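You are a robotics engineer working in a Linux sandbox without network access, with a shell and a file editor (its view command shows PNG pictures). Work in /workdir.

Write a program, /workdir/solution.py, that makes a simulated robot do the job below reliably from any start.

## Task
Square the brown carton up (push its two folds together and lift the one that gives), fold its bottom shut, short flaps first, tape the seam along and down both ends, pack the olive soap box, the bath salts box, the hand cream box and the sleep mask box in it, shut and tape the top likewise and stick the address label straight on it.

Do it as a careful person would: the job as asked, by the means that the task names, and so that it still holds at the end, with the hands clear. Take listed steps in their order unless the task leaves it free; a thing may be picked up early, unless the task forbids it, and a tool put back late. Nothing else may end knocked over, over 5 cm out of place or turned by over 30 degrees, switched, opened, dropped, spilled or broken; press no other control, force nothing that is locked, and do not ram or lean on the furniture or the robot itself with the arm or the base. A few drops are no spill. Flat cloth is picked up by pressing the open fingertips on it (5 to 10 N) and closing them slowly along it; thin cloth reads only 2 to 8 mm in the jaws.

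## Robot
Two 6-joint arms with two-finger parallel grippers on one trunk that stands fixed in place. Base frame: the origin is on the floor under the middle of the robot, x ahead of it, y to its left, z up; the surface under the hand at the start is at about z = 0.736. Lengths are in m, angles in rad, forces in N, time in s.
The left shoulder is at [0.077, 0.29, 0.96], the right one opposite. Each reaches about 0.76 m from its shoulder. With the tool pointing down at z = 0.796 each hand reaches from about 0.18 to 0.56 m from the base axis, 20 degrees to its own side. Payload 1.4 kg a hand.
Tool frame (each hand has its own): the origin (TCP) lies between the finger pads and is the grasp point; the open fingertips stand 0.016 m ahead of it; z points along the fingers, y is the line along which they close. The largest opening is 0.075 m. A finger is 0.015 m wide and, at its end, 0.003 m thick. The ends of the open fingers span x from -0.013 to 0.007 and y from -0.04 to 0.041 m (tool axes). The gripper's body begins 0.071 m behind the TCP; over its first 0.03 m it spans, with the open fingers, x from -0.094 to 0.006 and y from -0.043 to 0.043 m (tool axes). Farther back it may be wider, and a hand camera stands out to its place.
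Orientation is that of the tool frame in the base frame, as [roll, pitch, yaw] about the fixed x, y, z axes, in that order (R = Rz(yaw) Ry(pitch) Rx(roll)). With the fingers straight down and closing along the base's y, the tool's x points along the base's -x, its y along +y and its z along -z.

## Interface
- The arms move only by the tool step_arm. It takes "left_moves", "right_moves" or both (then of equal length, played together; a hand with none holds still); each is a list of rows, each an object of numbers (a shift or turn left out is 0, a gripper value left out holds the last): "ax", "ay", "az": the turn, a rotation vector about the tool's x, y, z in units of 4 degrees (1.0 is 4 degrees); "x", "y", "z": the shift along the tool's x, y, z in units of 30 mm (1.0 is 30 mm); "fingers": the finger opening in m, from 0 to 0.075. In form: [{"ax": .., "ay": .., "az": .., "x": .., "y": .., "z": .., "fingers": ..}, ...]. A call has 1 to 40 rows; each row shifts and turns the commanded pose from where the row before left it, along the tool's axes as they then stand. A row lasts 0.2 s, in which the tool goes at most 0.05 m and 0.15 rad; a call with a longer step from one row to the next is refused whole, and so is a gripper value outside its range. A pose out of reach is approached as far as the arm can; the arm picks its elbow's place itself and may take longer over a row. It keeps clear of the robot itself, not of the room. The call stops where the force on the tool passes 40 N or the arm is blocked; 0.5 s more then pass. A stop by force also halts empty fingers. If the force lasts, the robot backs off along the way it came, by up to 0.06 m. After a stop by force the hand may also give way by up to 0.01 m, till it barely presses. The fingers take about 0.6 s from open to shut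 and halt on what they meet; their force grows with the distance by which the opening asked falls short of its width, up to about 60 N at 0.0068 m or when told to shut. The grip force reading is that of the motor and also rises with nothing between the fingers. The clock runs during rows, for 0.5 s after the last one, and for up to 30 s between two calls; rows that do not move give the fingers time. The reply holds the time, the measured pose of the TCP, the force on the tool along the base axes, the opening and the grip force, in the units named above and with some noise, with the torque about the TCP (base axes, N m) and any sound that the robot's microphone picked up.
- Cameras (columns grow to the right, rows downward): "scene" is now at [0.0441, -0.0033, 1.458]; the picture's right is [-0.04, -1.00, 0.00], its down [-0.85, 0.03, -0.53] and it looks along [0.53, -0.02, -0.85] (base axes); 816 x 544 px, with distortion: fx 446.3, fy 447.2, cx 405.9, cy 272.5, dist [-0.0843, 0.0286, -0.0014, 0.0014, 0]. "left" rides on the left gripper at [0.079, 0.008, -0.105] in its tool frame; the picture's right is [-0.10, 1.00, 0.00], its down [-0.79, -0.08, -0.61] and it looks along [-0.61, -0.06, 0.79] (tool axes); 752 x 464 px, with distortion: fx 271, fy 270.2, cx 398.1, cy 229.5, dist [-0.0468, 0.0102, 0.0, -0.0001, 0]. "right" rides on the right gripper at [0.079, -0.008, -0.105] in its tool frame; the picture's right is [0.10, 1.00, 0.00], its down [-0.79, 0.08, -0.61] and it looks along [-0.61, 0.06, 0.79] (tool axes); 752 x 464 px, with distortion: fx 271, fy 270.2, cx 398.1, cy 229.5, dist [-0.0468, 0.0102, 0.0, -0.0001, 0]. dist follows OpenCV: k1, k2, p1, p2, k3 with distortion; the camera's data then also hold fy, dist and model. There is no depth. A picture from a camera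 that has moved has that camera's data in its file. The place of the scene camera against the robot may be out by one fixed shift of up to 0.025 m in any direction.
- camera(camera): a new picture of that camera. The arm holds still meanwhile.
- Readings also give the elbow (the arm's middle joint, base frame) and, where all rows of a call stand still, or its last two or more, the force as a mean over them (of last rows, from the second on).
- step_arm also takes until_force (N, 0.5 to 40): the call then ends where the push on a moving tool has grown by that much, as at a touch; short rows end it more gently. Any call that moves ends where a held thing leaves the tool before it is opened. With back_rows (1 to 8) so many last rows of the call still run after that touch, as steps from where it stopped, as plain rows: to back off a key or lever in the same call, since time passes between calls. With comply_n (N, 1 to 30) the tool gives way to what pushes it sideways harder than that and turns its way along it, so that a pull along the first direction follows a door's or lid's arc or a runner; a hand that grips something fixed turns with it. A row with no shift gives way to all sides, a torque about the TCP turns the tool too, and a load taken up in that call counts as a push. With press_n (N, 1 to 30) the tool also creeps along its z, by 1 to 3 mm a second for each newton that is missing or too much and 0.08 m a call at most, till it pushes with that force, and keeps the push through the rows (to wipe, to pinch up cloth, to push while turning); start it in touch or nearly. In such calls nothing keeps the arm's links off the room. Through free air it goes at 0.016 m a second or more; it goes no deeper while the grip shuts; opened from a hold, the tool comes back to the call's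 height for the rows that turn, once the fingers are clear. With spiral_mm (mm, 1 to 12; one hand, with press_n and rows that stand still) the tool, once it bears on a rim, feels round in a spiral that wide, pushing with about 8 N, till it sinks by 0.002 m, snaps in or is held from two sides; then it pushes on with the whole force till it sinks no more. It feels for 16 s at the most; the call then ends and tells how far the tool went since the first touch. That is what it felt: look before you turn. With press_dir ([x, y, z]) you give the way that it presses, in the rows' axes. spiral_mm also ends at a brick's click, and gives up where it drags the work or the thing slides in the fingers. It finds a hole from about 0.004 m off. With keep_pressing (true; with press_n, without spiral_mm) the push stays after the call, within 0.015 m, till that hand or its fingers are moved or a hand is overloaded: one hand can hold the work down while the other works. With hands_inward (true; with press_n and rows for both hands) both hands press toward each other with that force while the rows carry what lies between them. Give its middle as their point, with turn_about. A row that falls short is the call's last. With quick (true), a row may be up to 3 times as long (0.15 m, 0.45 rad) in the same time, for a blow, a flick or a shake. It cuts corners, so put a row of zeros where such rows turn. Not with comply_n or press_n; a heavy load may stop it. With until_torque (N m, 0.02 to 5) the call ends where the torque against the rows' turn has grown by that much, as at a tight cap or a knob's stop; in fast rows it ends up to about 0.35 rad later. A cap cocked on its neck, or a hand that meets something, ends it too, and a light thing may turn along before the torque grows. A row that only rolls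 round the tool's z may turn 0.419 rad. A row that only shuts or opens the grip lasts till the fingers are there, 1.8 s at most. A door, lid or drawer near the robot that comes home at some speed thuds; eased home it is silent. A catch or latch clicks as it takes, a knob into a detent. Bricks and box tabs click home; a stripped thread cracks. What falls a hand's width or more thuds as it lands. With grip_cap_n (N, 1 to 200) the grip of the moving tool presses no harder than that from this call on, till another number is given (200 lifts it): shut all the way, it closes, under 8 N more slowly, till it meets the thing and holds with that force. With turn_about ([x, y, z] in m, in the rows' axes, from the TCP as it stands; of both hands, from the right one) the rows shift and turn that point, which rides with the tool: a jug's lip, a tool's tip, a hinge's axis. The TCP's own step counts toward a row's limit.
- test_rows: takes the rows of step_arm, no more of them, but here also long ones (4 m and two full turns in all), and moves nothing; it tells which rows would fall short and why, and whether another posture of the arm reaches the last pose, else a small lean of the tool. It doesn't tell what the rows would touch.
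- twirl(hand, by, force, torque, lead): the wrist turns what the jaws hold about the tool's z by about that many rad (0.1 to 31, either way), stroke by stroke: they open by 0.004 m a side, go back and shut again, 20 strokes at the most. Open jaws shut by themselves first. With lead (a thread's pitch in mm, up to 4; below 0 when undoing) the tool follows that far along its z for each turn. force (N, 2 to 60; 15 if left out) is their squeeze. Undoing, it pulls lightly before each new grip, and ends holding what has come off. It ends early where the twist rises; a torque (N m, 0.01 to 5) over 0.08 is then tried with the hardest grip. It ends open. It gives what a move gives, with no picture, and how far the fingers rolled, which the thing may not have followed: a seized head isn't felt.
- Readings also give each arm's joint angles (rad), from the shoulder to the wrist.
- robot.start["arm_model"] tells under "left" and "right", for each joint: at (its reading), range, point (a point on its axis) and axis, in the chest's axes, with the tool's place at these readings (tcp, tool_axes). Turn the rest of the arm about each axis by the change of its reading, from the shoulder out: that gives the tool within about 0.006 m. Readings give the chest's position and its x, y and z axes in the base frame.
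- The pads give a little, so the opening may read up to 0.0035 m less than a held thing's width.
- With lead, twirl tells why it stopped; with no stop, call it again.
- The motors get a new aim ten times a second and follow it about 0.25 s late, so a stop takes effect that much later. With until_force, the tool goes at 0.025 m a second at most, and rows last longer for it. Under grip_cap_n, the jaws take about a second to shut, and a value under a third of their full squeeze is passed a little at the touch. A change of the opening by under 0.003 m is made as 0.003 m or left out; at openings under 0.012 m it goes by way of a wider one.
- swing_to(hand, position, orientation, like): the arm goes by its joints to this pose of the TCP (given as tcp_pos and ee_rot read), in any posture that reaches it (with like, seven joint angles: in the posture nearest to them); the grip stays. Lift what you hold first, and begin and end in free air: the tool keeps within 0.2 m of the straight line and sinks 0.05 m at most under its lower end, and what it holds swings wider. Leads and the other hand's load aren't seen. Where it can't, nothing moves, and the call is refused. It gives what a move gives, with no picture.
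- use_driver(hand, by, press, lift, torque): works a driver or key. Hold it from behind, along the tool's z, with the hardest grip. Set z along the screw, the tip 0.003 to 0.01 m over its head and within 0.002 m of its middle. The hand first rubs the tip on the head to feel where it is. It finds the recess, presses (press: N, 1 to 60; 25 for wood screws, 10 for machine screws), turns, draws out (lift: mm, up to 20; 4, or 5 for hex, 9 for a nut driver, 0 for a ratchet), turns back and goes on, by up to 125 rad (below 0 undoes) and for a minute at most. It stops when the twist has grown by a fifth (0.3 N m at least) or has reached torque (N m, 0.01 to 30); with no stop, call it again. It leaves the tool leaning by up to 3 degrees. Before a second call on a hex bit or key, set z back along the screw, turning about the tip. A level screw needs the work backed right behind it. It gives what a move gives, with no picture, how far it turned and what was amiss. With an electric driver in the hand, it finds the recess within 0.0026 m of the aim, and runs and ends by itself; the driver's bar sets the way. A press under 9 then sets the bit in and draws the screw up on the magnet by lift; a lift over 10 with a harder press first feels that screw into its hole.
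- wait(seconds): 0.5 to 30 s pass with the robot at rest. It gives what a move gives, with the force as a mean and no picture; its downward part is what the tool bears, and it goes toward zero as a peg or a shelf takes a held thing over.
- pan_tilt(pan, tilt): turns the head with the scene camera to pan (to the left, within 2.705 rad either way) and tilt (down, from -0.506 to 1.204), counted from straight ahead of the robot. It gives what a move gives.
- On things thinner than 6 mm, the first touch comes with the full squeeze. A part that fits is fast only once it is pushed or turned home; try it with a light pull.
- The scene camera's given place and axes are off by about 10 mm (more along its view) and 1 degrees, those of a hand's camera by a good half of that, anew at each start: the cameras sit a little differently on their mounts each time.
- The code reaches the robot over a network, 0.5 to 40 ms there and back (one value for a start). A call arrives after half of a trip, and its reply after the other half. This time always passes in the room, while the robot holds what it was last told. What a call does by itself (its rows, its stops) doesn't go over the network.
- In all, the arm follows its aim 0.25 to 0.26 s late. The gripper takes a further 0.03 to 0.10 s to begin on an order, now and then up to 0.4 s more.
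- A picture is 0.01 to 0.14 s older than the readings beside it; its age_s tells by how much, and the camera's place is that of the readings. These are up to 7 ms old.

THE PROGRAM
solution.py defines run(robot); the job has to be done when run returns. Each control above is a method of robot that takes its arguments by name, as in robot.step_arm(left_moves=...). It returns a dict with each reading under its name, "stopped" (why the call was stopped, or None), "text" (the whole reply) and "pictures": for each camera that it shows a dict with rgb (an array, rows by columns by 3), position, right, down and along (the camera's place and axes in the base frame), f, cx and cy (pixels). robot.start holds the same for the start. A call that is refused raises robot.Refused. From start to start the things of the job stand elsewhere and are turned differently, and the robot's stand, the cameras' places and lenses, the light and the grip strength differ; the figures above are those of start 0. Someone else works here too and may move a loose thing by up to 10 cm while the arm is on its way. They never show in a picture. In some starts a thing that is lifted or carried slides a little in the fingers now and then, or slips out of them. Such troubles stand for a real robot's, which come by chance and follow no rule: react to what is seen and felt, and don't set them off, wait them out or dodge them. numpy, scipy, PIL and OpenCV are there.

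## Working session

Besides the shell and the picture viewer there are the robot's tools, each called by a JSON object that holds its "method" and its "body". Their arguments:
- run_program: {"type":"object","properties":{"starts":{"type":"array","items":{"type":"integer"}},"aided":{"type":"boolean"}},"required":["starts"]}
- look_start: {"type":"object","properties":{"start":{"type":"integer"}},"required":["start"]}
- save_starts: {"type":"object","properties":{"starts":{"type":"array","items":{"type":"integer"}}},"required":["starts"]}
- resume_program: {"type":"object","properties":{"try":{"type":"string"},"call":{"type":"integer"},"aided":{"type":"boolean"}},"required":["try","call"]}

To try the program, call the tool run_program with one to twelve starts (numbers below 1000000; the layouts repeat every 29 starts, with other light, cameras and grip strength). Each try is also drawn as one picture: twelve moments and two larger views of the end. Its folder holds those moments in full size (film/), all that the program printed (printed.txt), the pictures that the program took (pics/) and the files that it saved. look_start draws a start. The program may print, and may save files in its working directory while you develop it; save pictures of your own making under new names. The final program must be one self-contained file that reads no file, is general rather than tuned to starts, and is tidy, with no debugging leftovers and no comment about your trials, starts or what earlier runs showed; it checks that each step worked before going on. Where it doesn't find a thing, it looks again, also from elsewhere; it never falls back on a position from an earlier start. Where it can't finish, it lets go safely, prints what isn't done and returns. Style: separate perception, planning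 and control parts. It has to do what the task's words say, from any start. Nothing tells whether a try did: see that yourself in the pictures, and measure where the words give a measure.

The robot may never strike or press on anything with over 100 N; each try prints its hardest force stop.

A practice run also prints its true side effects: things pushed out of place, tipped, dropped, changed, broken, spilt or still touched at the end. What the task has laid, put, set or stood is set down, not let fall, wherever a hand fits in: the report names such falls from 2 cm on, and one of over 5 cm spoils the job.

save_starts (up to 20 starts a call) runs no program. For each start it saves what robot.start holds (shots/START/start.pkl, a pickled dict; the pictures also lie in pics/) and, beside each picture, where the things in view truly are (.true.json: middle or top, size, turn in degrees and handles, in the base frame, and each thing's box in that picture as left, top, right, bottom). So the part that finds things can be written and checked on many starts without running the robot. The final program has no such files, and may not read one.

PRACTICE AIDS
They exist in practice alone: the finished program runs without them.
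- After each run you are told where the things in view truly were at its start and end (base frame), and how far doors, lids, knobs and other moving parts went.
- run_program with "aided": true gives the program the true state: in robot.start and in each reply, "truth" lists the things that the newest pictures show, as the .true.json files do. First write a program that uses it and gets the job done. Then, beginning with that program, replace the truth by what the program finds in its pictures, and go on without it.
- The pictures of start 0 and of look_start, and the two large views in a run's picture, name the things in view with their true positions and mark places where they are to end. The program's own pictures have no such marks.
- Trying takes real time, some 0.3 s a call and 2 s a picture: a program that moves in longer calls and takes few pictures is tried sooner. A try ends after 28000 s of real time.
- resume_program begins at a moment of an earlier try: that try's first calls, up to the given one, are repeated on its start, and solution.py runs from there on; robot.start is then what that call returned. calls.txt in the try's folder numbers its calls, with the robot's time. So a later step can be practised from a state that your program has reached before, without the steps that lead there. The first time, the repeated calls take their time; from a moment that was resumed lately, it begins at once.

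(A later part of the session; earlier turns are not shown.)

```bash
cd /workdir; cat src/05_things.py
```

```text
# ======================================================================================
# The things' models
# ======================================================================================

LONG, SHORT, BOARD = 0.22, 0.16, 0.004        # the carton's inner length and width, its board
FLAP = 0.081
LONG_HINGE, SHORT_HINGE = 0.0505, 0.0465      # from the middle of the walls to the flaps' creases
INSET = 0.003                                 # of a flap's side from its wall's corner
NEAR, RIGHT, FAR, LEFT = range(4)             # the walls of the standing carton
ENDS, SIDES = (LEFT, RIGHT), (NEAR, FAR)
END_WALL, SIDE_WALL = dict(zip(HANDS, ENDS)), dict(zip(HANDS, SIDES))
UPPER, LOWER = range(2)
SQUARE = np.pi / 2
FLAT_HALF = vec((LONG + SHORT) / 2, LONG_HINGE + FLAP, 0.007)
END, TOP = LONG / 2 + BOARD, LONG_HINGE + BOARD / 2   # the outer faces of the shut carton, from its middle


class Carton:
    """Four hinged walls round the z axis, the long ones along x, with a flap at either end of each.

    `angle` is that of the near left corner. A flap is at 0 in line with its wall and at SQUARE when shut."""

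    def __init__(self, pose, angle=SQUARE, flaps=None):
        self.pose, self.angle, self._walls, self._panels = pose, angle, {}, None
        self.flaps = np.zeros((2, 4)) if flaps is None else np.array(flaps, float)

    def wall(self, wall):
        """A wall's frame: in the middle of its board, x along it, y inward and z along the carton's axis."""
        if wall not in self._walls:
            slant = vec(np.cos(self.angle), np.sin(self.angle), 0.0)
            middle = (-SHORT * slant, LONG * X, SHORT * slant, -LONG * X)[wall] / 2
            R = rot_z(np.pi * (wall // 2) + self.angle * (wall % 2))
            self._walls[wall] = compose(self.pose, (middle - BOARD / 2 * R[:, 1], R))
        return self._walls[wall]

    def flap(self, wall, end=UPPER, angle=None):
        """A flap's frame: in the middle of its crease, x along that, y inward and z to its free edge."""
        angle = self.flaps[end, wall] if angle is None else angle
        R = rot_y(np.pi * end)
        return compose(self.wall(wall), ((LONG_HINGE, SHORT_HINGE)[wall % 2] * R[:, 2], R @ rot_x(-angle)))

    def panels(self, but=()):
        """The walls, the upper flaps and the lower flaps, as boxes: pose and half sizes. `but` leaves out upper flaps."""
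        if not self._panels:
            halves = [vec((LONG, SHORT)[wall % 2] / 2, BOARD / 2, (LONG_HINGE, SHORT_HINGE)[wall % 2]) for wall in range(4)]
            self._panels = [(self.wall(wall), halves[wall]) for wall in range(4)] + [
                (backed(self.flap(wall, end), -FLAP / 2), vec(halves[wall][0] - INSET, BOARD / 2, FLAP / 2))
                for end in (UPPER, LOWER) for wall in range(4)]
        return [panel for index, panel in enumerate(self._panels) if index - 4 not in but]

    def bounds(self):
        """The box round it all."""
        points = local(self.pose, np.vstack([corners(panel) for panel in self.panels()]))
        return (place(self.pose, (points.max(0) + points.min(0)) / 2), self.pose[1]), np.ptp(points, axis=0) / 2

    def footing(self, height):
        """The level pose under its middle."""
        return vec(*self.pose[0][:2], height), rot_z(heading(self.pose[1][:, 0]))

    def stands(self):
        return self.pose[1][2, 2] > 0.9

    def shut(self, end):
        return self.flaps[end, list(SIDES)].min() > rad(78)

    def at(self, pose):
        return Carton(pose, self.angle, self.flaps)

    def moved(self, source, target):
        """The carton moved so that a frame that is fixed to it comes from one pose to another."""
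        return self.at(compose(target, compose(invert(source), self.pose)))

    def folded(self, walls, degrees):
        """The carton with some upper flaps at other angles."""
        flaps = self.flaps.copy()
        flaps[UPPER, list(walls)] = rad(degrees)
        return Carton(self.pose, self.angle, flaps)

    def inverted(self):
        """The same carton, described with its other end as the upper one."""
        return Carton((self.pose[0], self.pose[1] @ rot_x(np.pi)), np.pi - self.angle, self.flaps[::-1, [FAR, RIGHT, NEAR, LEFT]])


def lying(flat, angle):
    """The carton opened by an angle from flat, still on the same long wall."""
    return Carton(compose(flat, (vec(np.cos(angle) - 1, 0.0, np.sin(angle)) * SHORT / 2 + BOARD * UP, rot_x(SQUARE))), angle)


def flat_of(carton):
    """The pose that the lying carton has when it is flat."""
    R = rot_z(heading(carton.pose[1][:, 0]))
    return carton.wall(NEAR)[0] + R @ (SHORT / 2, 0.0, -BOARD / 2), R


def ways_to_rest(carton, height):
    """How else the carton may have come to rest at its place."""
    spot = carton.footing(height)
    standing = Carton(above(spot, LONG_HINGE + FLAP))
    if not (carton.shut(UPPER) or carton.shut(LOWER)):
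        return [lying(spot, rad(angle)) for angle in (2, 26, 60)] + [Carton(standing.pose, rad(angle)) for angle in (55, 82)]
    standing = standing.folded(range(4), 90)
    return [standing, standing.at(compose(spot, ((SHORT / 2 + BOARD) * UP, rot_x(-SQUARE)))), standing.inverted().at(above(spot, TOP))]


CORNERS = np.array(list(itertools.product((-1.0, 1.0), repeat=3)))
GOODS = ("olive soap box", "bath salts box", "hand cream box", "sleep mask box")
LABEL_HALF = vec(0.057, 0.038, 0.0)           # x along the label, from its free end to its feeder
FEEDER = (vec(0.026, 0.0, -0.0375), np.eye(3)), vec(0.059, 0.06, 0.0375)


def corners(box):
    return place(box[0], CORNERS * box[1])


def stacked(boxes):
    return tuple(np.array(part) for part in zip(*[(pose[0], pose[1], half) for pose, half in boxes]))


def within_frame(pose, boxes):
    """Boxes given in a pose's frame, in the outer frame."""
    return [(compose(pose, own), half) for own, half in boxes]


def drum(x, y, radius, *heights):
    angles = np.linspace(0, 2 * np.pi, 16, endpoint=False)
    return np.array([(x + radius * np.cos(a), y + radius * np.sin(a), z) for z in heights for a in angles])


# The tape gun: x from its handle to its roller, z along the roll's axis and up when it lies on its plate.
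GUN_HEIGHT, GUN_WEIGHT = 0.029, 4.3
ROLL, ROLLER, GUN_CENTRE = vec(0.04, 0.01, 0.0), vec(0.141, -0.05, 0.0), vec(0.026, 0.0, -0.01)
HANDLE = (vec(-0.09, -0.018, 0.0), np.eye(3)), vec(0.063, 0.011, 0.015)
GUN_BOXES = [HANDLE, ((ROLL, np.eye(3)), vec(0.048, 0.048, 0.029)), ((vec(0.115, -0.035, 0.0), rot_z(-0.5)), vec(0.042, 0.018, 0.029))]
GUN_ROOM = (vec(0.0, -0.02, 0.0), np.eye(3)), vec(0.16, 0.085, GUN_HEIGHT)
GUN_BALLS = np.array([(x, -0.018, 0.0, 0.018) for x in (-0.14, -0.115, -0.09, -0.04)]
                     + [(0.04 + 0.028 * np.cos(a), 0.01 + 0.028 * np.sin(a), 0.0, 0.029) for a in np.arange(6) * np.pi / 3]
                     + [(x, y, z, 0.015) for x, y in ((0.141, -0.05), (0.11, -0.033)) for z in (-0.014, 0.014)])
GUN_FEET = drum(0.03, 0.0, 0.05, 0.0)[::4]
GUN_PARTS = [corners(HANDLE), drum(0.04, 0.01, 0.0527, -0.024, 0.024), drum(0.04, 0.01, 0.036, 0.024)]
```

```bash
cd /workdir && sed -n 283,368p src/60_moves.py; cat src/80_job.py
```

```text
        do.among(carton.panels(but=[NEAR]))
        do.travel(0.0, right=tip(first[RIGHT] - 22, 0))
        do.among(carton.panels(but=ENDS + (NEAR,)))
        for tips in ([tip(first[RIGHT], 0), tip(first[RIGHT] + 20, 4.8), tip(first[RIGHT] + 42, 4.8)],
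                     [tip(angle, 4.8) for angle in np.linspace(first[RIGHT] + 55, deepest, 4)]):
            do.move(0.01, hold=len(tips), right=tips, left=[bearing(grip("left"), pose) for pose in tips])
        do.move(0.02, right=[tip(angle, 0) for angle in np.linspace(deepest - 15, 40, 4)], left=grip("left"))
        carton = carton.folded([RIGHT], 78)
    if first[NEAR] < 25:
        press = partial(touching, R=slanting(carton.pose, -do.choose(22, 30, 38), do.choose(-10, 0, 25)))
        do.among(carton.panels())
        do.travel(0.0, right=press(carton.pose, (-0.05, 0.03, SHORT_HINGE + 0.05)))
        do.among(carton.panels(but=ENDS + (NEAR,)))
        do.move(0.012, right=press(carton.pose, (-0.05, 0.03, SHORT_HINGE - 0.02), force=-3 * UP))
        bend("left")
        do.move(0.02, right=press(carton.pose, (-0.02, 0.035, SHORT_HINGE + 0.1)))
    carton = carton.folded([NEAR], 45)
    R = approach("right", do.choose(0, 15, 25))
    carton = do.see("carton", carton)
    seize("right", R)
    bend("right")
    do.among([])
    do.move(0.02, hold=8, **{hand: [grip(hand, angle, 3) for angle in (62, 80)] for hand in HANDS})
    do.move(0.02, **{hand: [grip(hand, angle) for angle in (62, 42)] for hand in HANDS})
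    do.release("right", 0.03)
    do.move(0.02, right=backed(grip("right", 42), 0.06))
    return carton.folded(SIDES, 42), tilt["left"]


def draw(do, carton, hand, grip, following, *yaws):
    """Draw the carton by a flap, which a hand holds in the pose grip(carton), to where a manoeuvre can follow."""
    do.among([])
    goal = spot(do, carton.pose[0][2], *yaws)
    way = [carton.at(blend(carton.pose, goal, t)[:2]) for t in np.linspace(0, 1, 4)]
    for carton in way[1:]:
        do.fit_in(carton.pose, CARTON_BALLS, FEET)
    do.move(0.015, **{hand: [above(grip(one), 0.004) for one in way] + [grip(carton)]})
    do.release(hand, 0.03)
    do.move(0.02, **{hand: backed(grip(carton), 0.05)})
    do.ahead(following, carton)
    return carton


def fold(do, carton, deepest):
    carton, tilt = fold_flaps(do, carton, deepest)
    do.among(carton.panels())
    do.rest("right")
    return draw(do, carton, "left", lambda carton: long_flap_grip(carton, "left", tilt, 42),
                lambda do, carton: run_tape(do, carton, taping_grip(do)), -80, -55, -30)


# ---- Taping

def gun_load(grip):
    return load_of(grip, GUN_BALLS, GUN_WEIGHT, GUN_CENTRE, ROLLER)


def take_gun(do, gun, grip, around=()):
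    do.among(within_frame(gun, GUN_BOXES) + list(around))
    do.travel(0.06, right=above(compose(gun, grip), 0.07))
    gun = do.see("gun", gun)
    do.among(within_frame(gun, GUN_BOXES) + list(around))
    do.move(0.015, settle=["right"], right=[above(compose(gun, grip), 0.06), compose(gun, grip)])
    do.take("right", 2 * HANDLE[1][1], gun_load(grip))
    do.among(around)
    return gun


def lay_gun(do, gun, grip, around=()):
    do.move(0.012, right=compose(gun, grip))
    do.release("right", 0.035)
    do.among(within_frame(gun, GUN_BOXES) + list(around))
    do.move(0.025, right=above(compose(gun, grip), 0.07))


def move_gun(do, gun, goal):
    """Lay the gun in another pose near by."""
    grip = vec(do.choose(-0.09, -0.07, -0.06), HANDLE[0][0][1], -0.003), tool(0, do.choose(-5, 5, 45))
    gun, lift = take_gun(do, gun, grip), do.choose(0.01, 0.015, 0.1)
    do.move(0.012, right=[above(compose(blend(gun, goal, t), grip), lift) for t in (0.0, 0.5, 1.0)])
    lay_gun(do, goal, grip)
    return goal


def taping_grip(do):
    """The right hand's pose on the gun for taping; the wrist reaches it only if the gun lies well turned to the left."""


# ======================================================================================
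# The job
# ======================================================================================

ASIDE = {"left": (vec(0.18, 0.52, 1.0), tool(55, 10)), "right": (vec(0.17, -0.55, 1.0), tool(-60, 10))}
ROUGH_TABLE_HEIGHT = 0.736
ATTEMPTS = 8
DEPTHS = ((0.0022, 0.0028), (0.0015, 0.002), (0.003, 0.0035))


class Bench:
    """What is known of the things on the table, and looking for them."""

    def __init__(self, rig, senses):
        self.rig, self.senses = rig, senses
        self.table = self.carton = self.gun = self.gun_home = self.label = self.label_hold = None
        self.goods, self.packed = {}, {}

    def things(self, *but):
        if self.carton is None:
            return []
        named = {name: [box] for name, box in self.goods.items()}
        named["carton"] = [self.carton.bounds()]
        named["gun"] = within_frame(self.gun, GUN_BOXES)
        named["label"] = within_frame(self.label, [FEEDER]) + [(self.label, LABEL_HALF)]
        return [box for name, boxes in named.items() if name not in but for box in boxes]

    def space(self, *but):
        return Space(self.rig, self.table, self.things(*but))

    def rest(self):
        for hand in HANDS:
            go(self.rig, self.table, self.things("carton") + self.carton.panels(), hand, self.rig.arm[hand].joints(WATCH[hand]), 0.0)

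    def tour(self, hand, *stops):
        """Views by a hand's camera from some lists of joint angles."""
        views = []
        for pending in stops:
            while pending:
                goal = pending.pop(int(np.abs(pending - self.rig.joints(hand)).sum(1).argmin()))
                with suppress(Unfinished):
                    go(self.rig, self.table, self.things(), hand, goal, margins=[0.05])
                    views.append(self.rig.look(hand))
        go(self.rig, self.table, self.things(), hand, self.rig.arm[hand].joints(ASIDE[hand]), margins=(0.05, 0.03))
        return views

    def survey(self):
        """Look at the table with all cameras, calibrate the robot on the flat carton, and find the things."""
        rig, senses = self.rig, self.senses
        for hand in HANDS:
            rig.anchor(hand)
        rig.sweep(fingers=dict.fromkeys(HANDS, OPEN), **{hand: [rig.arm[hand].joints(ASIDE[hand])] for hand in HANDS})
        rig.turn_head(-0.2, 1.0)
        first = [Picture(rig.look(), plan_grid(0.01, ROUGH_TABLE_HEIGHT)[25:55, 50:130].reshape(-1, 3))]
        self.table = senses.table = Table(first[0], ROUGH_TABLE_HEIGHT)
        flat = found(find_flat_carton(first[0], self.table), "flat carton")
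        self.table.carve(first, [(flat, FLAT_HALF + 0.008)])
        goods = [box[0][0] for box in (find_goods(name, first, self.table) for name in GOODS) if box]
        beside = {"left": np.median(goods or [flat[0] + 0.35 * Y], 0), "right": (find_gun(first, self.table) or shifted(flat, -0.3 * Y))[0]}
        views = [first[0].view]
        for hand in HANDS:
            space = Space(rig, self.table, [])
            views += self.tour(hand, space.viewpoints(hand, flat[0], 8), space.viewpoints(hand, beside[hand], 3, (0.3, 0.4)))
        views.append(rig.look())
        flat = senses.calibrate(views, flat)
        self.table = senses.table = Table(senses.picture(views[-1]), flat[0][2])
        pictures = [senses.picture(view) for view in views]
        senses.usual = {camera: np.median([picture.base for picture in pictures if picture.view.name == camera], 0) for camera in CAMERAS}
        self.goods = {name: found(find_goods(name, pictures, self.table), name) for name in GOODS}
        self.gun = self.gun_home = found(find_gun(pictures, self.table), "tape gun")
        self.label = found(find_label(pictures, self.table), "label")
        self.carton = lying(flat, rad(2))
        self.table.carve(pictures, self.things("carton") + within_frame(self.gun, [GUN_ROOM])
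                         + [(flat, FLAT_HALF), (self.label, LABEL_HALF + 0.03 * UP)])
        self.rest()

    def find(self, name, finder, *places):
        """What finder(pictures) gives; if that is nothing, the hands' cameras look at some places from elsewhere."""
        self.rest()
        pictures = self.senses.pictures()
        thing = finder(pictures)
        for hand in HANDS:
            if thing is None:
                views = self.tour(hand, *(self.space().viewpoints(hand, point, 2, (0.28, 0.42), 0.05) for point in places))
                pictures += map(self.senses.picture, views + [self.rig.look()])
                thing = finder(pictures)
                self.rest()
        return found(thing, name)

    def find_carton(self, expected):
        self.carton, guesses = expected, [expected] + ways_to_rest(expected, self.table.height)
        self.carton = self.find("carton", lambda pictures: find_carton(self.senses.sights(pictures), guesses, doubts_at_rest), expected.pose[0])

    def find_gun(self, expected):
        self.gun = expected
        self.gun = self.find("tape gun", partial(find_gun, table=self.table), expected[0])

    def find_box(self, name, expected):
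        """Find one of the goods that is not yet packed, on the table or in the carton; if it has moved, from close by."""
        self.goods[name] = known = expected, self.goods[name][1]

        def finder(pictures):
            close = len(pictures) > len(CAMERAS)
            box = find_goods(name, pictures, self.table, known, tumbled=close)
            self.goods[name] = box or known
            return box if close or box and apart(box[0], expected)[0] < 0.012 else None

        self.goods[name] = box = self.find(name, finder, expected[0], self.carton.pose[0])
        if self.carton.shut(LOWER) and (np.abs(local(self.carton.pose, box[0][0])) < (LONG / 2, SHORT / 2, 1.0)).all():
            self.packed[name] = within_frame(invert(self.carton.pose), [self.goods.pop(name)])[0]

    def find_all(self):
        """Find the things anew: any of them may have been moved."""
        self.find_carton(self.carton)
        untouched = self.gun is self.gun_home
        self.find_gun(self.gun)
        self.gun_home = self.gun if untouched else self.gun_home
        for name, (pose, _) in list(self.goods.items()):
            self.find_box(name, pose)
        if not self.label_hold:
            self.label = self.find("label", partial(find_label, table=self.table), self.label[0])


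def merit(plan, wanted):
    """0 for a plan with the room wanted, and less by what it lacks; what is to follow may have a little less."""
    return min(plan.ease(with_following=False) - wanted, 0) + min(plan.ease() - wanted + TIGHT, 0)


def both_ways(box):
    return [((box[0][0], box[0][1] @ rot_z(half)), box[1]) for half in (0, np.pi)]


class Job(Bench):
    """The steps of the job. Each goes on from how the things are, and raises Unfinished unless it sees that it is done."""

    attempt, hints = 0, ()

    # ---- Planning and making room

    def wanted_room(self):
        return TIGHT * (0.6 + self.attempt % 2)

    def plan(self, handled, *manoeuvres, attempts=2):
        return best_plan(self.space(*handled), manoeuvres, attempts, self.wanted_room(), self.hints)

    def perform(self, plan):
        if plan.ease(with_following=False) < -TIGHT * (1 + self.attempt / 2):
            raise Unfinished("the arms have no room for it")
        do, self.hints = Performance(self.rig, self.senses, plan), plan.hints()
        try:
            return plan.manoeuvre(do)
        except Unfinished:
            do.let_go()
            raise

    def arrange(self, handled, *groups):
        """A plan from the first of some groups of manoeuvres that has room enough, for which the goods and the gun are moved if need be."""
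        loose, options = tuple(name for name in ("gun", *self.goods) if name not in handled), []
        for manoeuvres, ignored in itertools.product(filter(None, groups), dict.fromkeys([(), tuple(self.goods), loose])):
            plan = self.plan([*handled, *ignored], *manoeuvres, attempts=3 + self.attempt)
            options.append((merit(plan, self.wanted_room()) - TIGHT / 3 * len(options), plan, ignored))
            if max(option[0] for option in options) >= -TIGHT / 3 * len(options):
                break
        _, plan, ignored = max(options, key=lambda option: option[0])

        def ease_with(boxes):
            return plan.within(Space(self.rig, self.table, plan.space.things + boxes)).ease() - min(plan.ease(), TIGHT)

        for name in ignored:
            if ease_with(within_frame(self.gun, GUN_BOXES) if name == "gun" else [self.goods[name]]) < -0.001:
                (self.lay_gun_ready if name == "gun" else partial(self.lay_box_aside, name))(
                    lambda boxes: ease_with([(pose, half + 0.01) for pose, half in boxes]) > -0.001)
        return plan.within(self.space(*handled))

    def work_on_carton(self, manoeuvre, *handled, most_shifts=1):
        """Perform a manoeuvre on the carton, after shifting that to a better place if need be."""
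        for shifts_left in range(most_shifts, -1, -1):
            direct = partial(manoeuvre, carton=self.carton)
            plan = self.arrange(["carton", *handled], [direct], shifts_left and shifts(self.carton, manoeuvre))
            if plan.manoeuvre is direct:
                return self.perform(plan)
            self.find_carton(self.perform(plan))

    def move_gun(self, *goals):
        self.find_gun(self.perform(self.plan(["gun"], *(partial(move_gun, gun=self.gun, goal=goal) for goal in goals))))

    def ease_of_taking(self, gun):
        return Plan(self.space("gun", "carton"), lambda do: take_gun(do, gun, taping_grip(do))).ease()

    def lay_gun_ready(self, harmless=lambda boxes: True):
        """Lay the gun out of the way and, if it can be, so that it can be taken for taping."""
        def places(wish):
            return self.space("gun").free_places(wish, (0.06, 0.06, 0.3), GUN_BALLS, GUN_FEET, 0.012)

        ready = (gun for gun in places((vec(0.46, -0.58, self.gun[0][2]), rot_z(rad(40))))
                 if all(self.ease_of_taking(swung(gun, gun[0], yaw * UP)) > TIGHT for yaw in (-0.08, 0.08)))
        goals = (gun for gun in itertools.chain(ready, places(self.gun)) if harmless(within_frame(gun, GUN_BOXES)))
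        self.move_gun(*itertools.islice(goals, 5))

    def neighbours(self, name):
        return [box for other, box in self.goods.items() if other != name]

    def lay_box(self, name, wish, suits):
        """Lay one of the goods near a point, in a place for which suits(box) holds."""
        def takings():
            return [dict(hand=hand, name=name, box=box) for box in both_ways(self.goods[name]) for hand in self.hands_for(box[0][0])]

        def moving():
            return self.plan(["carton", *self.goods], *(partial(move_box, **taking, goal=goal, around=self.carton.panels() + self.neighbours(name))
                                                        for pair in goals for taking in takings() for goal, _ in pair), attempts=1)

        (middle, _), half = self.goods[name]
        places = self.space(name).free_places((vec(*wish, middle[2]), np.eye(3)), (0.08, 0.08, 2.0), filling(half, 0.012), CORNERS[::2] * half, 0.02)
        goals = list(itertools.islice((both_ways((pose, half)) for pose in places if any(map(suits, both_ways((pose, half))))), 4))
        plan = moving()
        if plan.ease() < 0:
            drawing = self.plan([name], *(partial(draw_box, **taking) for taking in takings()), attempts=3)
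            if drawing.ease() > plan.ease():
                self.find_box(name, self.perform(drawing))
                plan = moving()
        self.find_box(name, self.perform(plan))

    def lay_box_aside(self, name, harmless):
        """Lay one of the goods out of the way, where it can easily be taken."""
        space, around = self.space("carton", *self.goods), self.carton.panels() + self.neighbours(name)
        self.lay_box(name, (0.36, 0.25), lambda box: harmless([box]) and Plan(
            space, lambda do: pick_box(do, "left", name, box, box_grip(do, box[1], -30, -10, 20), around)).ease() > 0)

    def hands_for(self, point):
        """The hands that reach a point on the table with ease, or else the nearer one."""
        distances = {hand: norm((point - self.rig.arm[hand].shoulder)[:2]) for hand in HANDS}
        return [hand for hand in HANDS if distances[hand] < max(0.52, min(distances.values()) + 0.03)]

    # ---- The steps

    def square_up(self):
        if not self.carton.stands() and self.carton.angle < rad(17):
            self.find_carton(self.work_on_carton(partial(open_up, depths=dict(zip(HANDS, DEPTHS[self.attempt % 3])))))
            if self.carton.angle < rad(17):
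                raise Unfinished("it has stayed flat")
        if not self.carton.stands():
            self.find_carton(self.work_on_carton(stand_up))
        if not self.carton.stands():
            raise Unfinished("it does not stand")

    def fold(self):
        """Fold the upper flaps so far that they can be pressed shut."""
        def folded(walls, degrees):
            return self.carton.flaps[UPPER, list(walls)].min() > rad(degrees) and abs(self.carton.angle - SQUARE) < rad(8)

        tallest = max((2 * half[2] for _, half in self.packed.values()), default=0.0)
        deepest = min(90 + deg(np.arcsin(min((2 * SHORT_HINGE - BOARD - tallest) / FLAP, 1.0))), DEEPEST)
        for manoeuvre, walls, degrees in ((tuck, [LEFT], 50), (fold, range(4), 28)):
            if not folded(walls, degrees):
                self.find_carton(self.work_on_carton(partial(manoeuvre, deepest=deepest)))
            if not folded(walls, degrees):
                raise Unfinished("the flaps have sprung back")

    def seal(self):
        if self.ease_of_taking(self.gun) < TIGHT / 2:
            self.lay_gun_ready()
        self.fold()
        self.find_carton(self.work_on_carton(partial(tape, gun=self.gun), "gun"))
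        shares = [share for share in tape_shares(self.senses.pictures(), self.carton) if share is not None]
        if not self.carton.shut(UPPER) or min(shares, default=0.0) < 0.7:
            raise Unfinished("the tape does not hold all the way")

    def turn_over(self):
        height, halves = self.table.height, [self.goods[name][1] for name in GOODS]
        if self.carton.stands() and self.carton.shut(UPPER):
            self.find_carton(self.work_on_carton(partial(lay_down, height=height)))
        if not self.carton.stands():
            self.find_carton(self.perform(self.plan(["carton"], *(
                partial(set_upright, carton=self.carton, height=height, following=partial(try_packing, halves=halves, hand=hand))
                for hand in HANDS), attempts=1)))
        if not (self.carton.stands() and self.carton.shut(LOWER)):
            raise Unfinished("it does not stand on its bottom")

    def pack(self, name):
        """Pack one of the goods; first the carton or the box is moved, if no hand can both take it and put it in."""
        def packing(hand, box):
            return partial(pack, carton=self.carton, hand=hand, name=name, box=box, packed=packed, loose=self.neighbours(name))

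        packed, handled = list(self.packed.values()), ["carton", *self.goods]
        for moves_left in (2, 1, 0) * (name in self.goods):
            box = self.goods[name]
            trials = [partial(try_packing, halves=[box[1]], hand=hand, packed=packed) for hand in HANDS]
            trial = self.plan(["carton"], *(partial(one, carton=self.carton) for one in trials))
            taker, enough, self.hints = trial.manoeuvre.keywords["hand"], min(trial.ease(), TIGHT) - 0.002, trial.chosen
            plan = self.plan(handled, *(packing(hand, one) for hand in self.hands_for(box[0][0]) for one in both_ways(box)), attempts=1)
            if plan.ease() > max(enough, 0) or not moves_left:
                self.packed[name] = self.perform(plan)
                del self.goods[name]
                return self.find_carton(self.carton)
            if trial.ease() > 0 or moves_left == 1:
                space = self.space(*handled)
                self.lay_box(name, (0.38, 0.2 if taker == "left" else -0.02), lambda box: taker in self.hands_for(box[0][0])
                             and Plan(space, packing(taker, box), trial.chosen).ease() > enough)
            else:
                self.find_carton(self.perform(self.plan(["carton"], *(shift for one in trials for shift in shifts(self.carton, one)))))

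    def stick_label(self):
        if not self.label_hold:
            self.label_hold = self.work_on_carton(partial(take_label, label=self.label), "label")
        if self.rig.load["left"].source:
            self.work_on_carton(partial(lay_label, hold=self.label_hold), most_shifts=0)
        self.find_carton(self.carton)
        goal = compose(self.carton.pose, LABEL_SPOT)
        label = self.find("label on the carton", partial(fit_label, guess=goal, spread=(0.015, 0.015, 0.0005, 0.1)), goal[0])
        self.work_on_carton(partial(smooth_label, label=label), most_shifts=0)
        self.rest()
        if apart(label, goal)[1] > rad(8):
            print("The label is not straight.")

    def return_gun(self):
        self.move_gun(self.gun_home)
        near(self.gun, self.gun_home, "tape gun")

    def steps(self):
        return [("finding the things", self.survey), ("squaring the carton up", self.square_up),
                ("shutting and taping the bottom", self.seal), ("turning the carton over", self.turn_over),
                *(("packing the " + name, partial(self.pack, name)) for name in GOODS),
                ("shutting and taping the top", self.seal), ("sticking the label on", self.stick_label),
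                ("putting the tape gun back", self.return_gun)]

    def carry_out(self, name, step):
        """Try a step until it is done; gives whether it is."""
        for self.attempt in range(ATTEMPTS):
            try:
                if self.attempt and self.carton:
                    self.find_all()
                step()
                return True
            except Unfinished as trouble:
                print("Trouble with %s: %s." % (name, trouble))
        return False


def run(robot):
    rig = Rig(robot)
    job = Job(rig, Senses(rig))
    undone = list(itertools.dropwhile(lambda step: job.carry_out(*step), job.steps()))
    if len(undone) > 1 and job.gun is not job.gun_home and job.carry_out(*undone[-1]):
        undone.pop()
    print("Not done: %s." % ", ".join(name for name, _ in undone) if undone else "All done.")
```

```bash
cd /workdir && cat src/70_perform.py src/55_rehearse.py
```

```text
# ======================================================================================
# Control: performing a planned manoeuvre
# ======================================================================================

def go(rig, table, boxes, hand, goal, fingers=None, margins=(0.025, 0.008)):
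    """Bring an arm to some joint angles, round the things."""
    fingers = {} if fingers is None or abs(fingers - rig.width(hand)) < 0.002 else {hand: fingers}
    space, start = Space(rig, table, boxes, **fingers), rig.arm[hand].joints(rig.aim[hand])
    if fingers or np.abs(goal - start).max() > 0.001:
        way = next(filter(None, (space.route(hand, start, goal, margin) for margin in margins)), None)
        if way is None:
            raise Unfinished("the %s arm has no free way" % hand)
        rig.trim[hand] = np.zeros(6)
        rig.sweep(fingers=fingers, **{hand: way})


class Performance(Actor):
    """Plays a planned manoeuvre on the robot, and plans the rest anew after each look."""

    def __init__(self, rig, senses, plan):
        super().__init__(plan.chosen)
        self.rig, self.senses, self.plan = rig, senses, plan

    def see(self, sense, expected, *details):
        self.plan.seen.append(getattr(self.senses, sense)(expected, *details))
        if self.plan.ease() < TIGHT:
            self.plan.improve()
        if self.plan.ease(with_following=False) < -ROOMY:
            raise Unfinished("the work has moved out of reach")
        return self.plan.seen[-1]

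    def go(self, hand, pose, fingers=None):
        go(self.rig, self.plan.space.table, self.plan.space.things + self.work, hand, self.rig.arm[hand].joints(pose), fingers)

    def travel(self, fingers=None, **poses):
        """Bring the hands through free air to poses, one after the other."""
        for hand, pose in poses.items():
            self.go(hand, pose, fingers)
        self.rig.settle(*poses)

    def rest(self, *hands):
        for hand in hands:
            self.go(hand, WATCH[hand], 0.0)

    def move(self, step, fingers=None, hold=0, steer=(), settle=(), **ways):
        """Move in straight lines, by `step` a row. Then the hands in `steer` or `settle` make up for their lag."""
        self.rig.move(step, fingers, hold, **ways)
        for hand in ways:
            if self.rig.load[hand].source and self.rig.width(hand) < 0.0002:
                raise Unfinished("the %s hand has lost its hold" % hand)
            if norm(self.rig.lag(hand)) > 0.035:
                raise Unfinished("the %s hand has slipped or is caught" % hand)
        self.rig.settle(*settle)
        for hand in steer:
            self.rig.steer(hand)

    def withdraw(self, hand, way):
        """Move up along the part of a way that lies above the hand."""
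        self.rig.move(0.015, **{hand: [pose for pose in way[:-1] if pose[0][2] > self.rig.pose(hand)[0][2]] + way[-1:]})

    def grip(self, **openings):
        self.rig.grip(**openings)

    def take(self, hand, thickness, load=Load(), most=200):
        """Shut a hand on something that thick."""
        self.rig.grip(most, **{hand: 0.0})
        if not max(0.4 * thickness, thickness - 0.012, 0.0002) < self.rig.width(hand) < 1.2 * thickness + 0.005:
            self.release(hand, 0.025)
            raise Unfinished("the %s hand has missed its grip" % hand)
        self.bear(hand, load)

    def bear(self, hand, load):
        """Say what a shut hand holds."""
        self.rig.load[hand] = load._replace(source=load.source or self.rig.load[hand].source or self.rig.aim[hand][:2])

    def release(self, hand, by):
        self.rig.load[hand], self.rig.trim[hand] = Load(), self.rig.trim[hand] * (self.rig.load[hand].weight < 2)
        self.rig.grip(**{hand: self.rig.width(hand) + by})

    def let_go(self):
        """After a trouble: put back what is carried, and lift the hands off the work. Only the label stays in the fingers."""
        rig = self.rig
        with suppress(Unfinished):
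            rig.relax()
        for hand, load in sorted(rig.load.items(), key=lambda item: item[1].weight):
            with suppress(Unfinished):
                if load.weight:
                    put_back(self, hand, load.source)
            with suppress(Unfinished):
                if rig.width(hand) > BOARD / 3:
                    self.release(hand, 0.025)
                if apart(rig.aim[hand], WATCH[hand])[0] > 0.05:
                    space = Space(rig, self.plan.space.table, self.plan.space.things)
                    plan = best_plan(space, [partial(back_off, hand=hand, pose=rig.aim[hand], work=self.work)])
                    plan.manoeuvre(Performance(rig, self.senses, plan))


# ======================================================================================
# Planning: rehearsing a manoeuvre to find its free choices
# ======================================================================================
# A manoeuvre is a function of an actor, `do`. It is played many times on a Rehearsal, which only notes how much room
# the arms have, and then once on a Performance, which moves the robot.

WATCH = {"left": (vec(0.42, 0.21, 1.22), tool(-52, 66, 72)), "right": (vec(0.34, -0.51, 1.05), tool(30, 64, 204))}
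ROOMY, TIGHT, HOPELESS = 0.012, 0.004, -0.035     # the room that is aimed at, that which will do, and that which is given up


class Actor:
    """What a manoeuvre tells about its circumstances, and the choices that were made for it."""

    def __init__(self, chosen):
        self.chosen, self.asked, self.stage, self.work = chosen, Counter(), 0, []

    def key(self, bounds):
        self.asked[bounds, self.stage] += 1
        return bounds + (self.asked[bounds, self.stage], self.stage)

    def choose(self, low, usual, high):
        """A number that the planner may pick."""
        return self.chosen.get(self.key((low, usual, high)), usual)

    def among(self, boxes):
        """Name the boxes of the work: the fingertips and loads may touch them, and the hands come close."""
        self.work = list(boxes)

    def ahead(self, manoeuvre, *arguments):
        """Name a manoeuvre that is to follow, and must be left room."""

    def mind(self, *eases):
        """Name further distances that must be kept above 0."""

    def fit_in(self, pose, balls, feet=()):
        """Name a pose of the work in which its balls must be clear of the things and its feet on the table."""


class Rehearsal(Actor):
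    """Plays a manoeuvre in the mind. `seen` holds what its first looks showed; what came before them is done with."""

    def __init__(self, space, chosen, seen, memory):
        super().__init__(chosen)
        self.space, self.seen, self.memory = space, list(seen), memory
        self.free, self.eases, self.own_count = [], [], None
        self.poses, self.widths, self.loads = dict(space.poses), dict(space.widths), dict(space.load)
        self.among([])

    def key(self, bounds):
        key = super().key(bounds)
        self.free += [key] * (not self.seen)
        return key

    def among(self, boxes):
        self.work = stacked(list(boxes) or TRUNK)
        self.work_key = hash(b"".join(part.tobytes() for part in self.work))

    def see(self, sense, expected, *details):
        return self.seen.pop(0) if self.seen else expected

    def ahead(self, manoeuvre, *arguments):
        self.own_count, self.stage = self.own_count or len(self.eases), self.stage + 1
        self.rest(*HANDS)
        manoeuvre(self, *arguments)

    def room(self, hand, pose):
        """The room of an arm at a pose in several respects, and its posture there."""
        width, load, push = self.widths[hand], self.loads[hand], push_of(pose)
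        key = hand, width, self.work_key, hash(b"".join(part.tobytes() for part in (*pose, load.balls)))
        if key not in self.memory:
            arm, held = self.space.arm[hand], len(load.balls)
            q, short = arm.inverse(pose)
            (centres, radii), told = posture = self.space.posture(hand, q, width, load, push)
            q = q + arm.strain(q, load, push) if push.any() else q
            allowed = np.full(len(radii), ROOMY - TIGHT)
            allowed[:held + 2 * len(FINGER_BALLS)] = [ROOMY] * held + 2 * [1.0 if z > -0.02 else ROOMY for z in FINGER_BALLS[:, 2]]
            gaps = (self.space.clearance(centres, radii), self.space.guard_room(hand, *told),
                    (centres[:, 2] - radii + allowed).min() - self.space.table.height, (box_gaps(self.work, centres) - radii + allowed).min())
            self.memory[key] = np.append(0.1 * arm.margins(q, short), gaps), posture
        return self.memory[key]

    def reach(self, poses, parts=1):
        """Note the least room on the way to some poses, tried at so many points."""
        eases = []
        for part in range(0 if self.seen else parts, 0, -1):
            now = {hand: pose if part == parts else blend(self.poses[hand], pose, part / parts) for hand, pose in poses.items()}
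            rooms = {hand: self.room(hand, pose) for hand, pose in {**self.poses, **now}.items()}
            eases.append(np.concatenate([rooms[hand][0] for hand in poses] + [[arms_apart(rooms["left"][1], rooms["right"][1])]]))
        self.eases += [np.min(eases, 0)] if eases else []
        self.poses.update(poses)

    def mind(self, *eases):
        self.eases += [] if self.seen else [vec(*eases)]

    def fit_in(self, pose, balls, feet=()):
        pose = above(pose, self.space.table.height + 0.02 - pose[0][2]) if len(feet) else pose
        self.mind(self.space.clearance(place(pose, balls[:, :3]), balls[:, 3], sideways=len(feet) > 0),
                  *self.space.table.inset(place(pose, np.reshape(feet, (-1, 3)))))

    def travel(self, fingers=None, **poses):
        for hand, pose in poses.items():
            self.widths[hand] = self.widths[hand] if fingers is None else fingers
            self.reach({hand: pose})

    def rest(self, *hands):
        for hand in hands:
            self.poses[hand], self.widths[hand] = WATCH[hand], 0.0

    def move(self, step, fingers=None, hold=0, steer=(), settle=(), **ways):
        self.widths.update(fingers or {})
        ways = {hand: way if isinstance(way, list) else [way] for hand, way in ways.items()}
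        for leg in range(max(map(len, ways.values()))):
            poses = {hand: way[min(leg, len(way) - 1)] for hand, way in ways.items()}
            self.reach(poses, 1 + int(max(norm(pose[0] - self.poses[hand][0]) for hand, pose in poses.items()) / 0.055))

    def grip(self, **openings):
        self.move(0.0, openings, **{hand: self.poses[hand] for hand in openings})

    def take(self, hand, thickness, load=Load(), most=200):
        self.widths[hand], self.loads[hand] = thickness, load

    def bear(self, hand, load):
        self.loads[hand] = load

    def withdraw(self, hand, way):
        self.move(0.0, **{hand: way})

    def release(self, hand, by):
        self.loads[hand] = Load()
        self.grip(**{hand: min(self.widths[hand] + by, OPEN)})


class Plan:
    """A manoeuvre with the choices that give it the most room."""

    def __init__(self, space, manoeuvre, chosen=()):
        self.space, self.manoeuvre, self.chosen, self.seen, self.memory = space, manoeuvre, dict(chosen), [], {}

    def within(self, space):
        """The same plan among other things."""
        return Plan(space, self.manoeuvre, self.chosen)

    def hints(self):
        """The choices as the manoeuvre that follows asks for them."""
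        return {**self.chosen, **{(*key[:-1], key[-1] - 1): value for key, value in self.chosen.items() if key[-1]}}

    def rehearse(self, chosen=()):
        rehearsal = Rehearsal(self.space, {**self.chosen, **dict(chosen)}, self.seen, self.memory)
        self.manoeuvre(rehearsal)
        return rehearsal

    def ease(self, with_following=True):
        """The least room in what is left to do; below 0 it fails."""
        rehearsal = self.rehearse()
        return min((eases.min() for eases in rehearsal.eases[:None if with_following else rehearsal.own_count]), default=ROOMY)

    def improve(self, attempt=0, rounds=25):
        """Improve the choices that are still open: from those so far; in later attempts after a leap in one, or in all at random."""
        keys = self.rehearse().free
        if not keys:
            return
        low, usual, high = np.array(keys)[:, :3].T

        def shortfalls(z):
            x = low + (z - 1) * (high - low)
            rehearsal = self.rehearse(zip(keys, x))
            eases, own = np.concatenate(rehearsal.eases), sum(map(len, rehearsal.eases[:rehearsal.own_count]))
            lacks = (np.maximum(ROOMY - eases, 0) + 4 * np.maximum(TIGHT - eases, 0)) / ROOMY
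            return np.r_[lacks[:own], 3 * np.arcsinh(lacks[own:] / 3), (x - usual) / (high - low)]

        now = 1 + np.clip((vec(*(self.chosen.get(key, key[1]) for key in keys)) - low) / (high - low), 0.01, 0.99)
        start, before = np.clip(now + np.random.default_rng(attempt).normal(0, 0.25 * min(attempt, 1), len(keys)), 1.01, 1.99), shortfalls(now)
        if attempt % 2:
            leaps = [np.where(one, end, now) for one in np.eye(len(keys)) for end in (1.1, 1.9)]
            start = min(leaps, key=lambda z: shortfalls(z) ** 2 @ np.where(before > 1, 1, 0.05))
        fit = least_squares(shortfalls, start, bounds=(1, 2), diff_step=0.003, ftol=0.01, xtol=0.001, max_nfev=rounds)
        if 2 * fit.cost < before @ before:
            self.chosen.update(zip(keys, low + (fit.x - 1) * (high - low)))
        self.memory.clear()


def best_plan(space, manoeuvres, attempts=1, wanted=TIGHT, hints=()):
    """The plan for one of some manoeuvres that has room enough, else for that with the most. Hints are earlier choices."""
    plans = [max((Plan(space, manoeuvre, chosen) for chosen in ({}, hints)), key=lambda plan: min(plan.ease(), wanted)) for manoeuvre in manoeuvres]
    if not plans:
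        raise Unfinished("there is no room for it")
    for attempt, plan in itertools.product(range(attempts), sorted(plans, key=lambda plan: -min(plan.ease(), -ROOMY))):
        if (HOPELESS if attempt else -np.inf) < plan.ease() < ROOMY:
            plan.improve(attempt)
        if plan.ease() > wanted:
            return plan
    return max(plans, key=Plan.ease)
```

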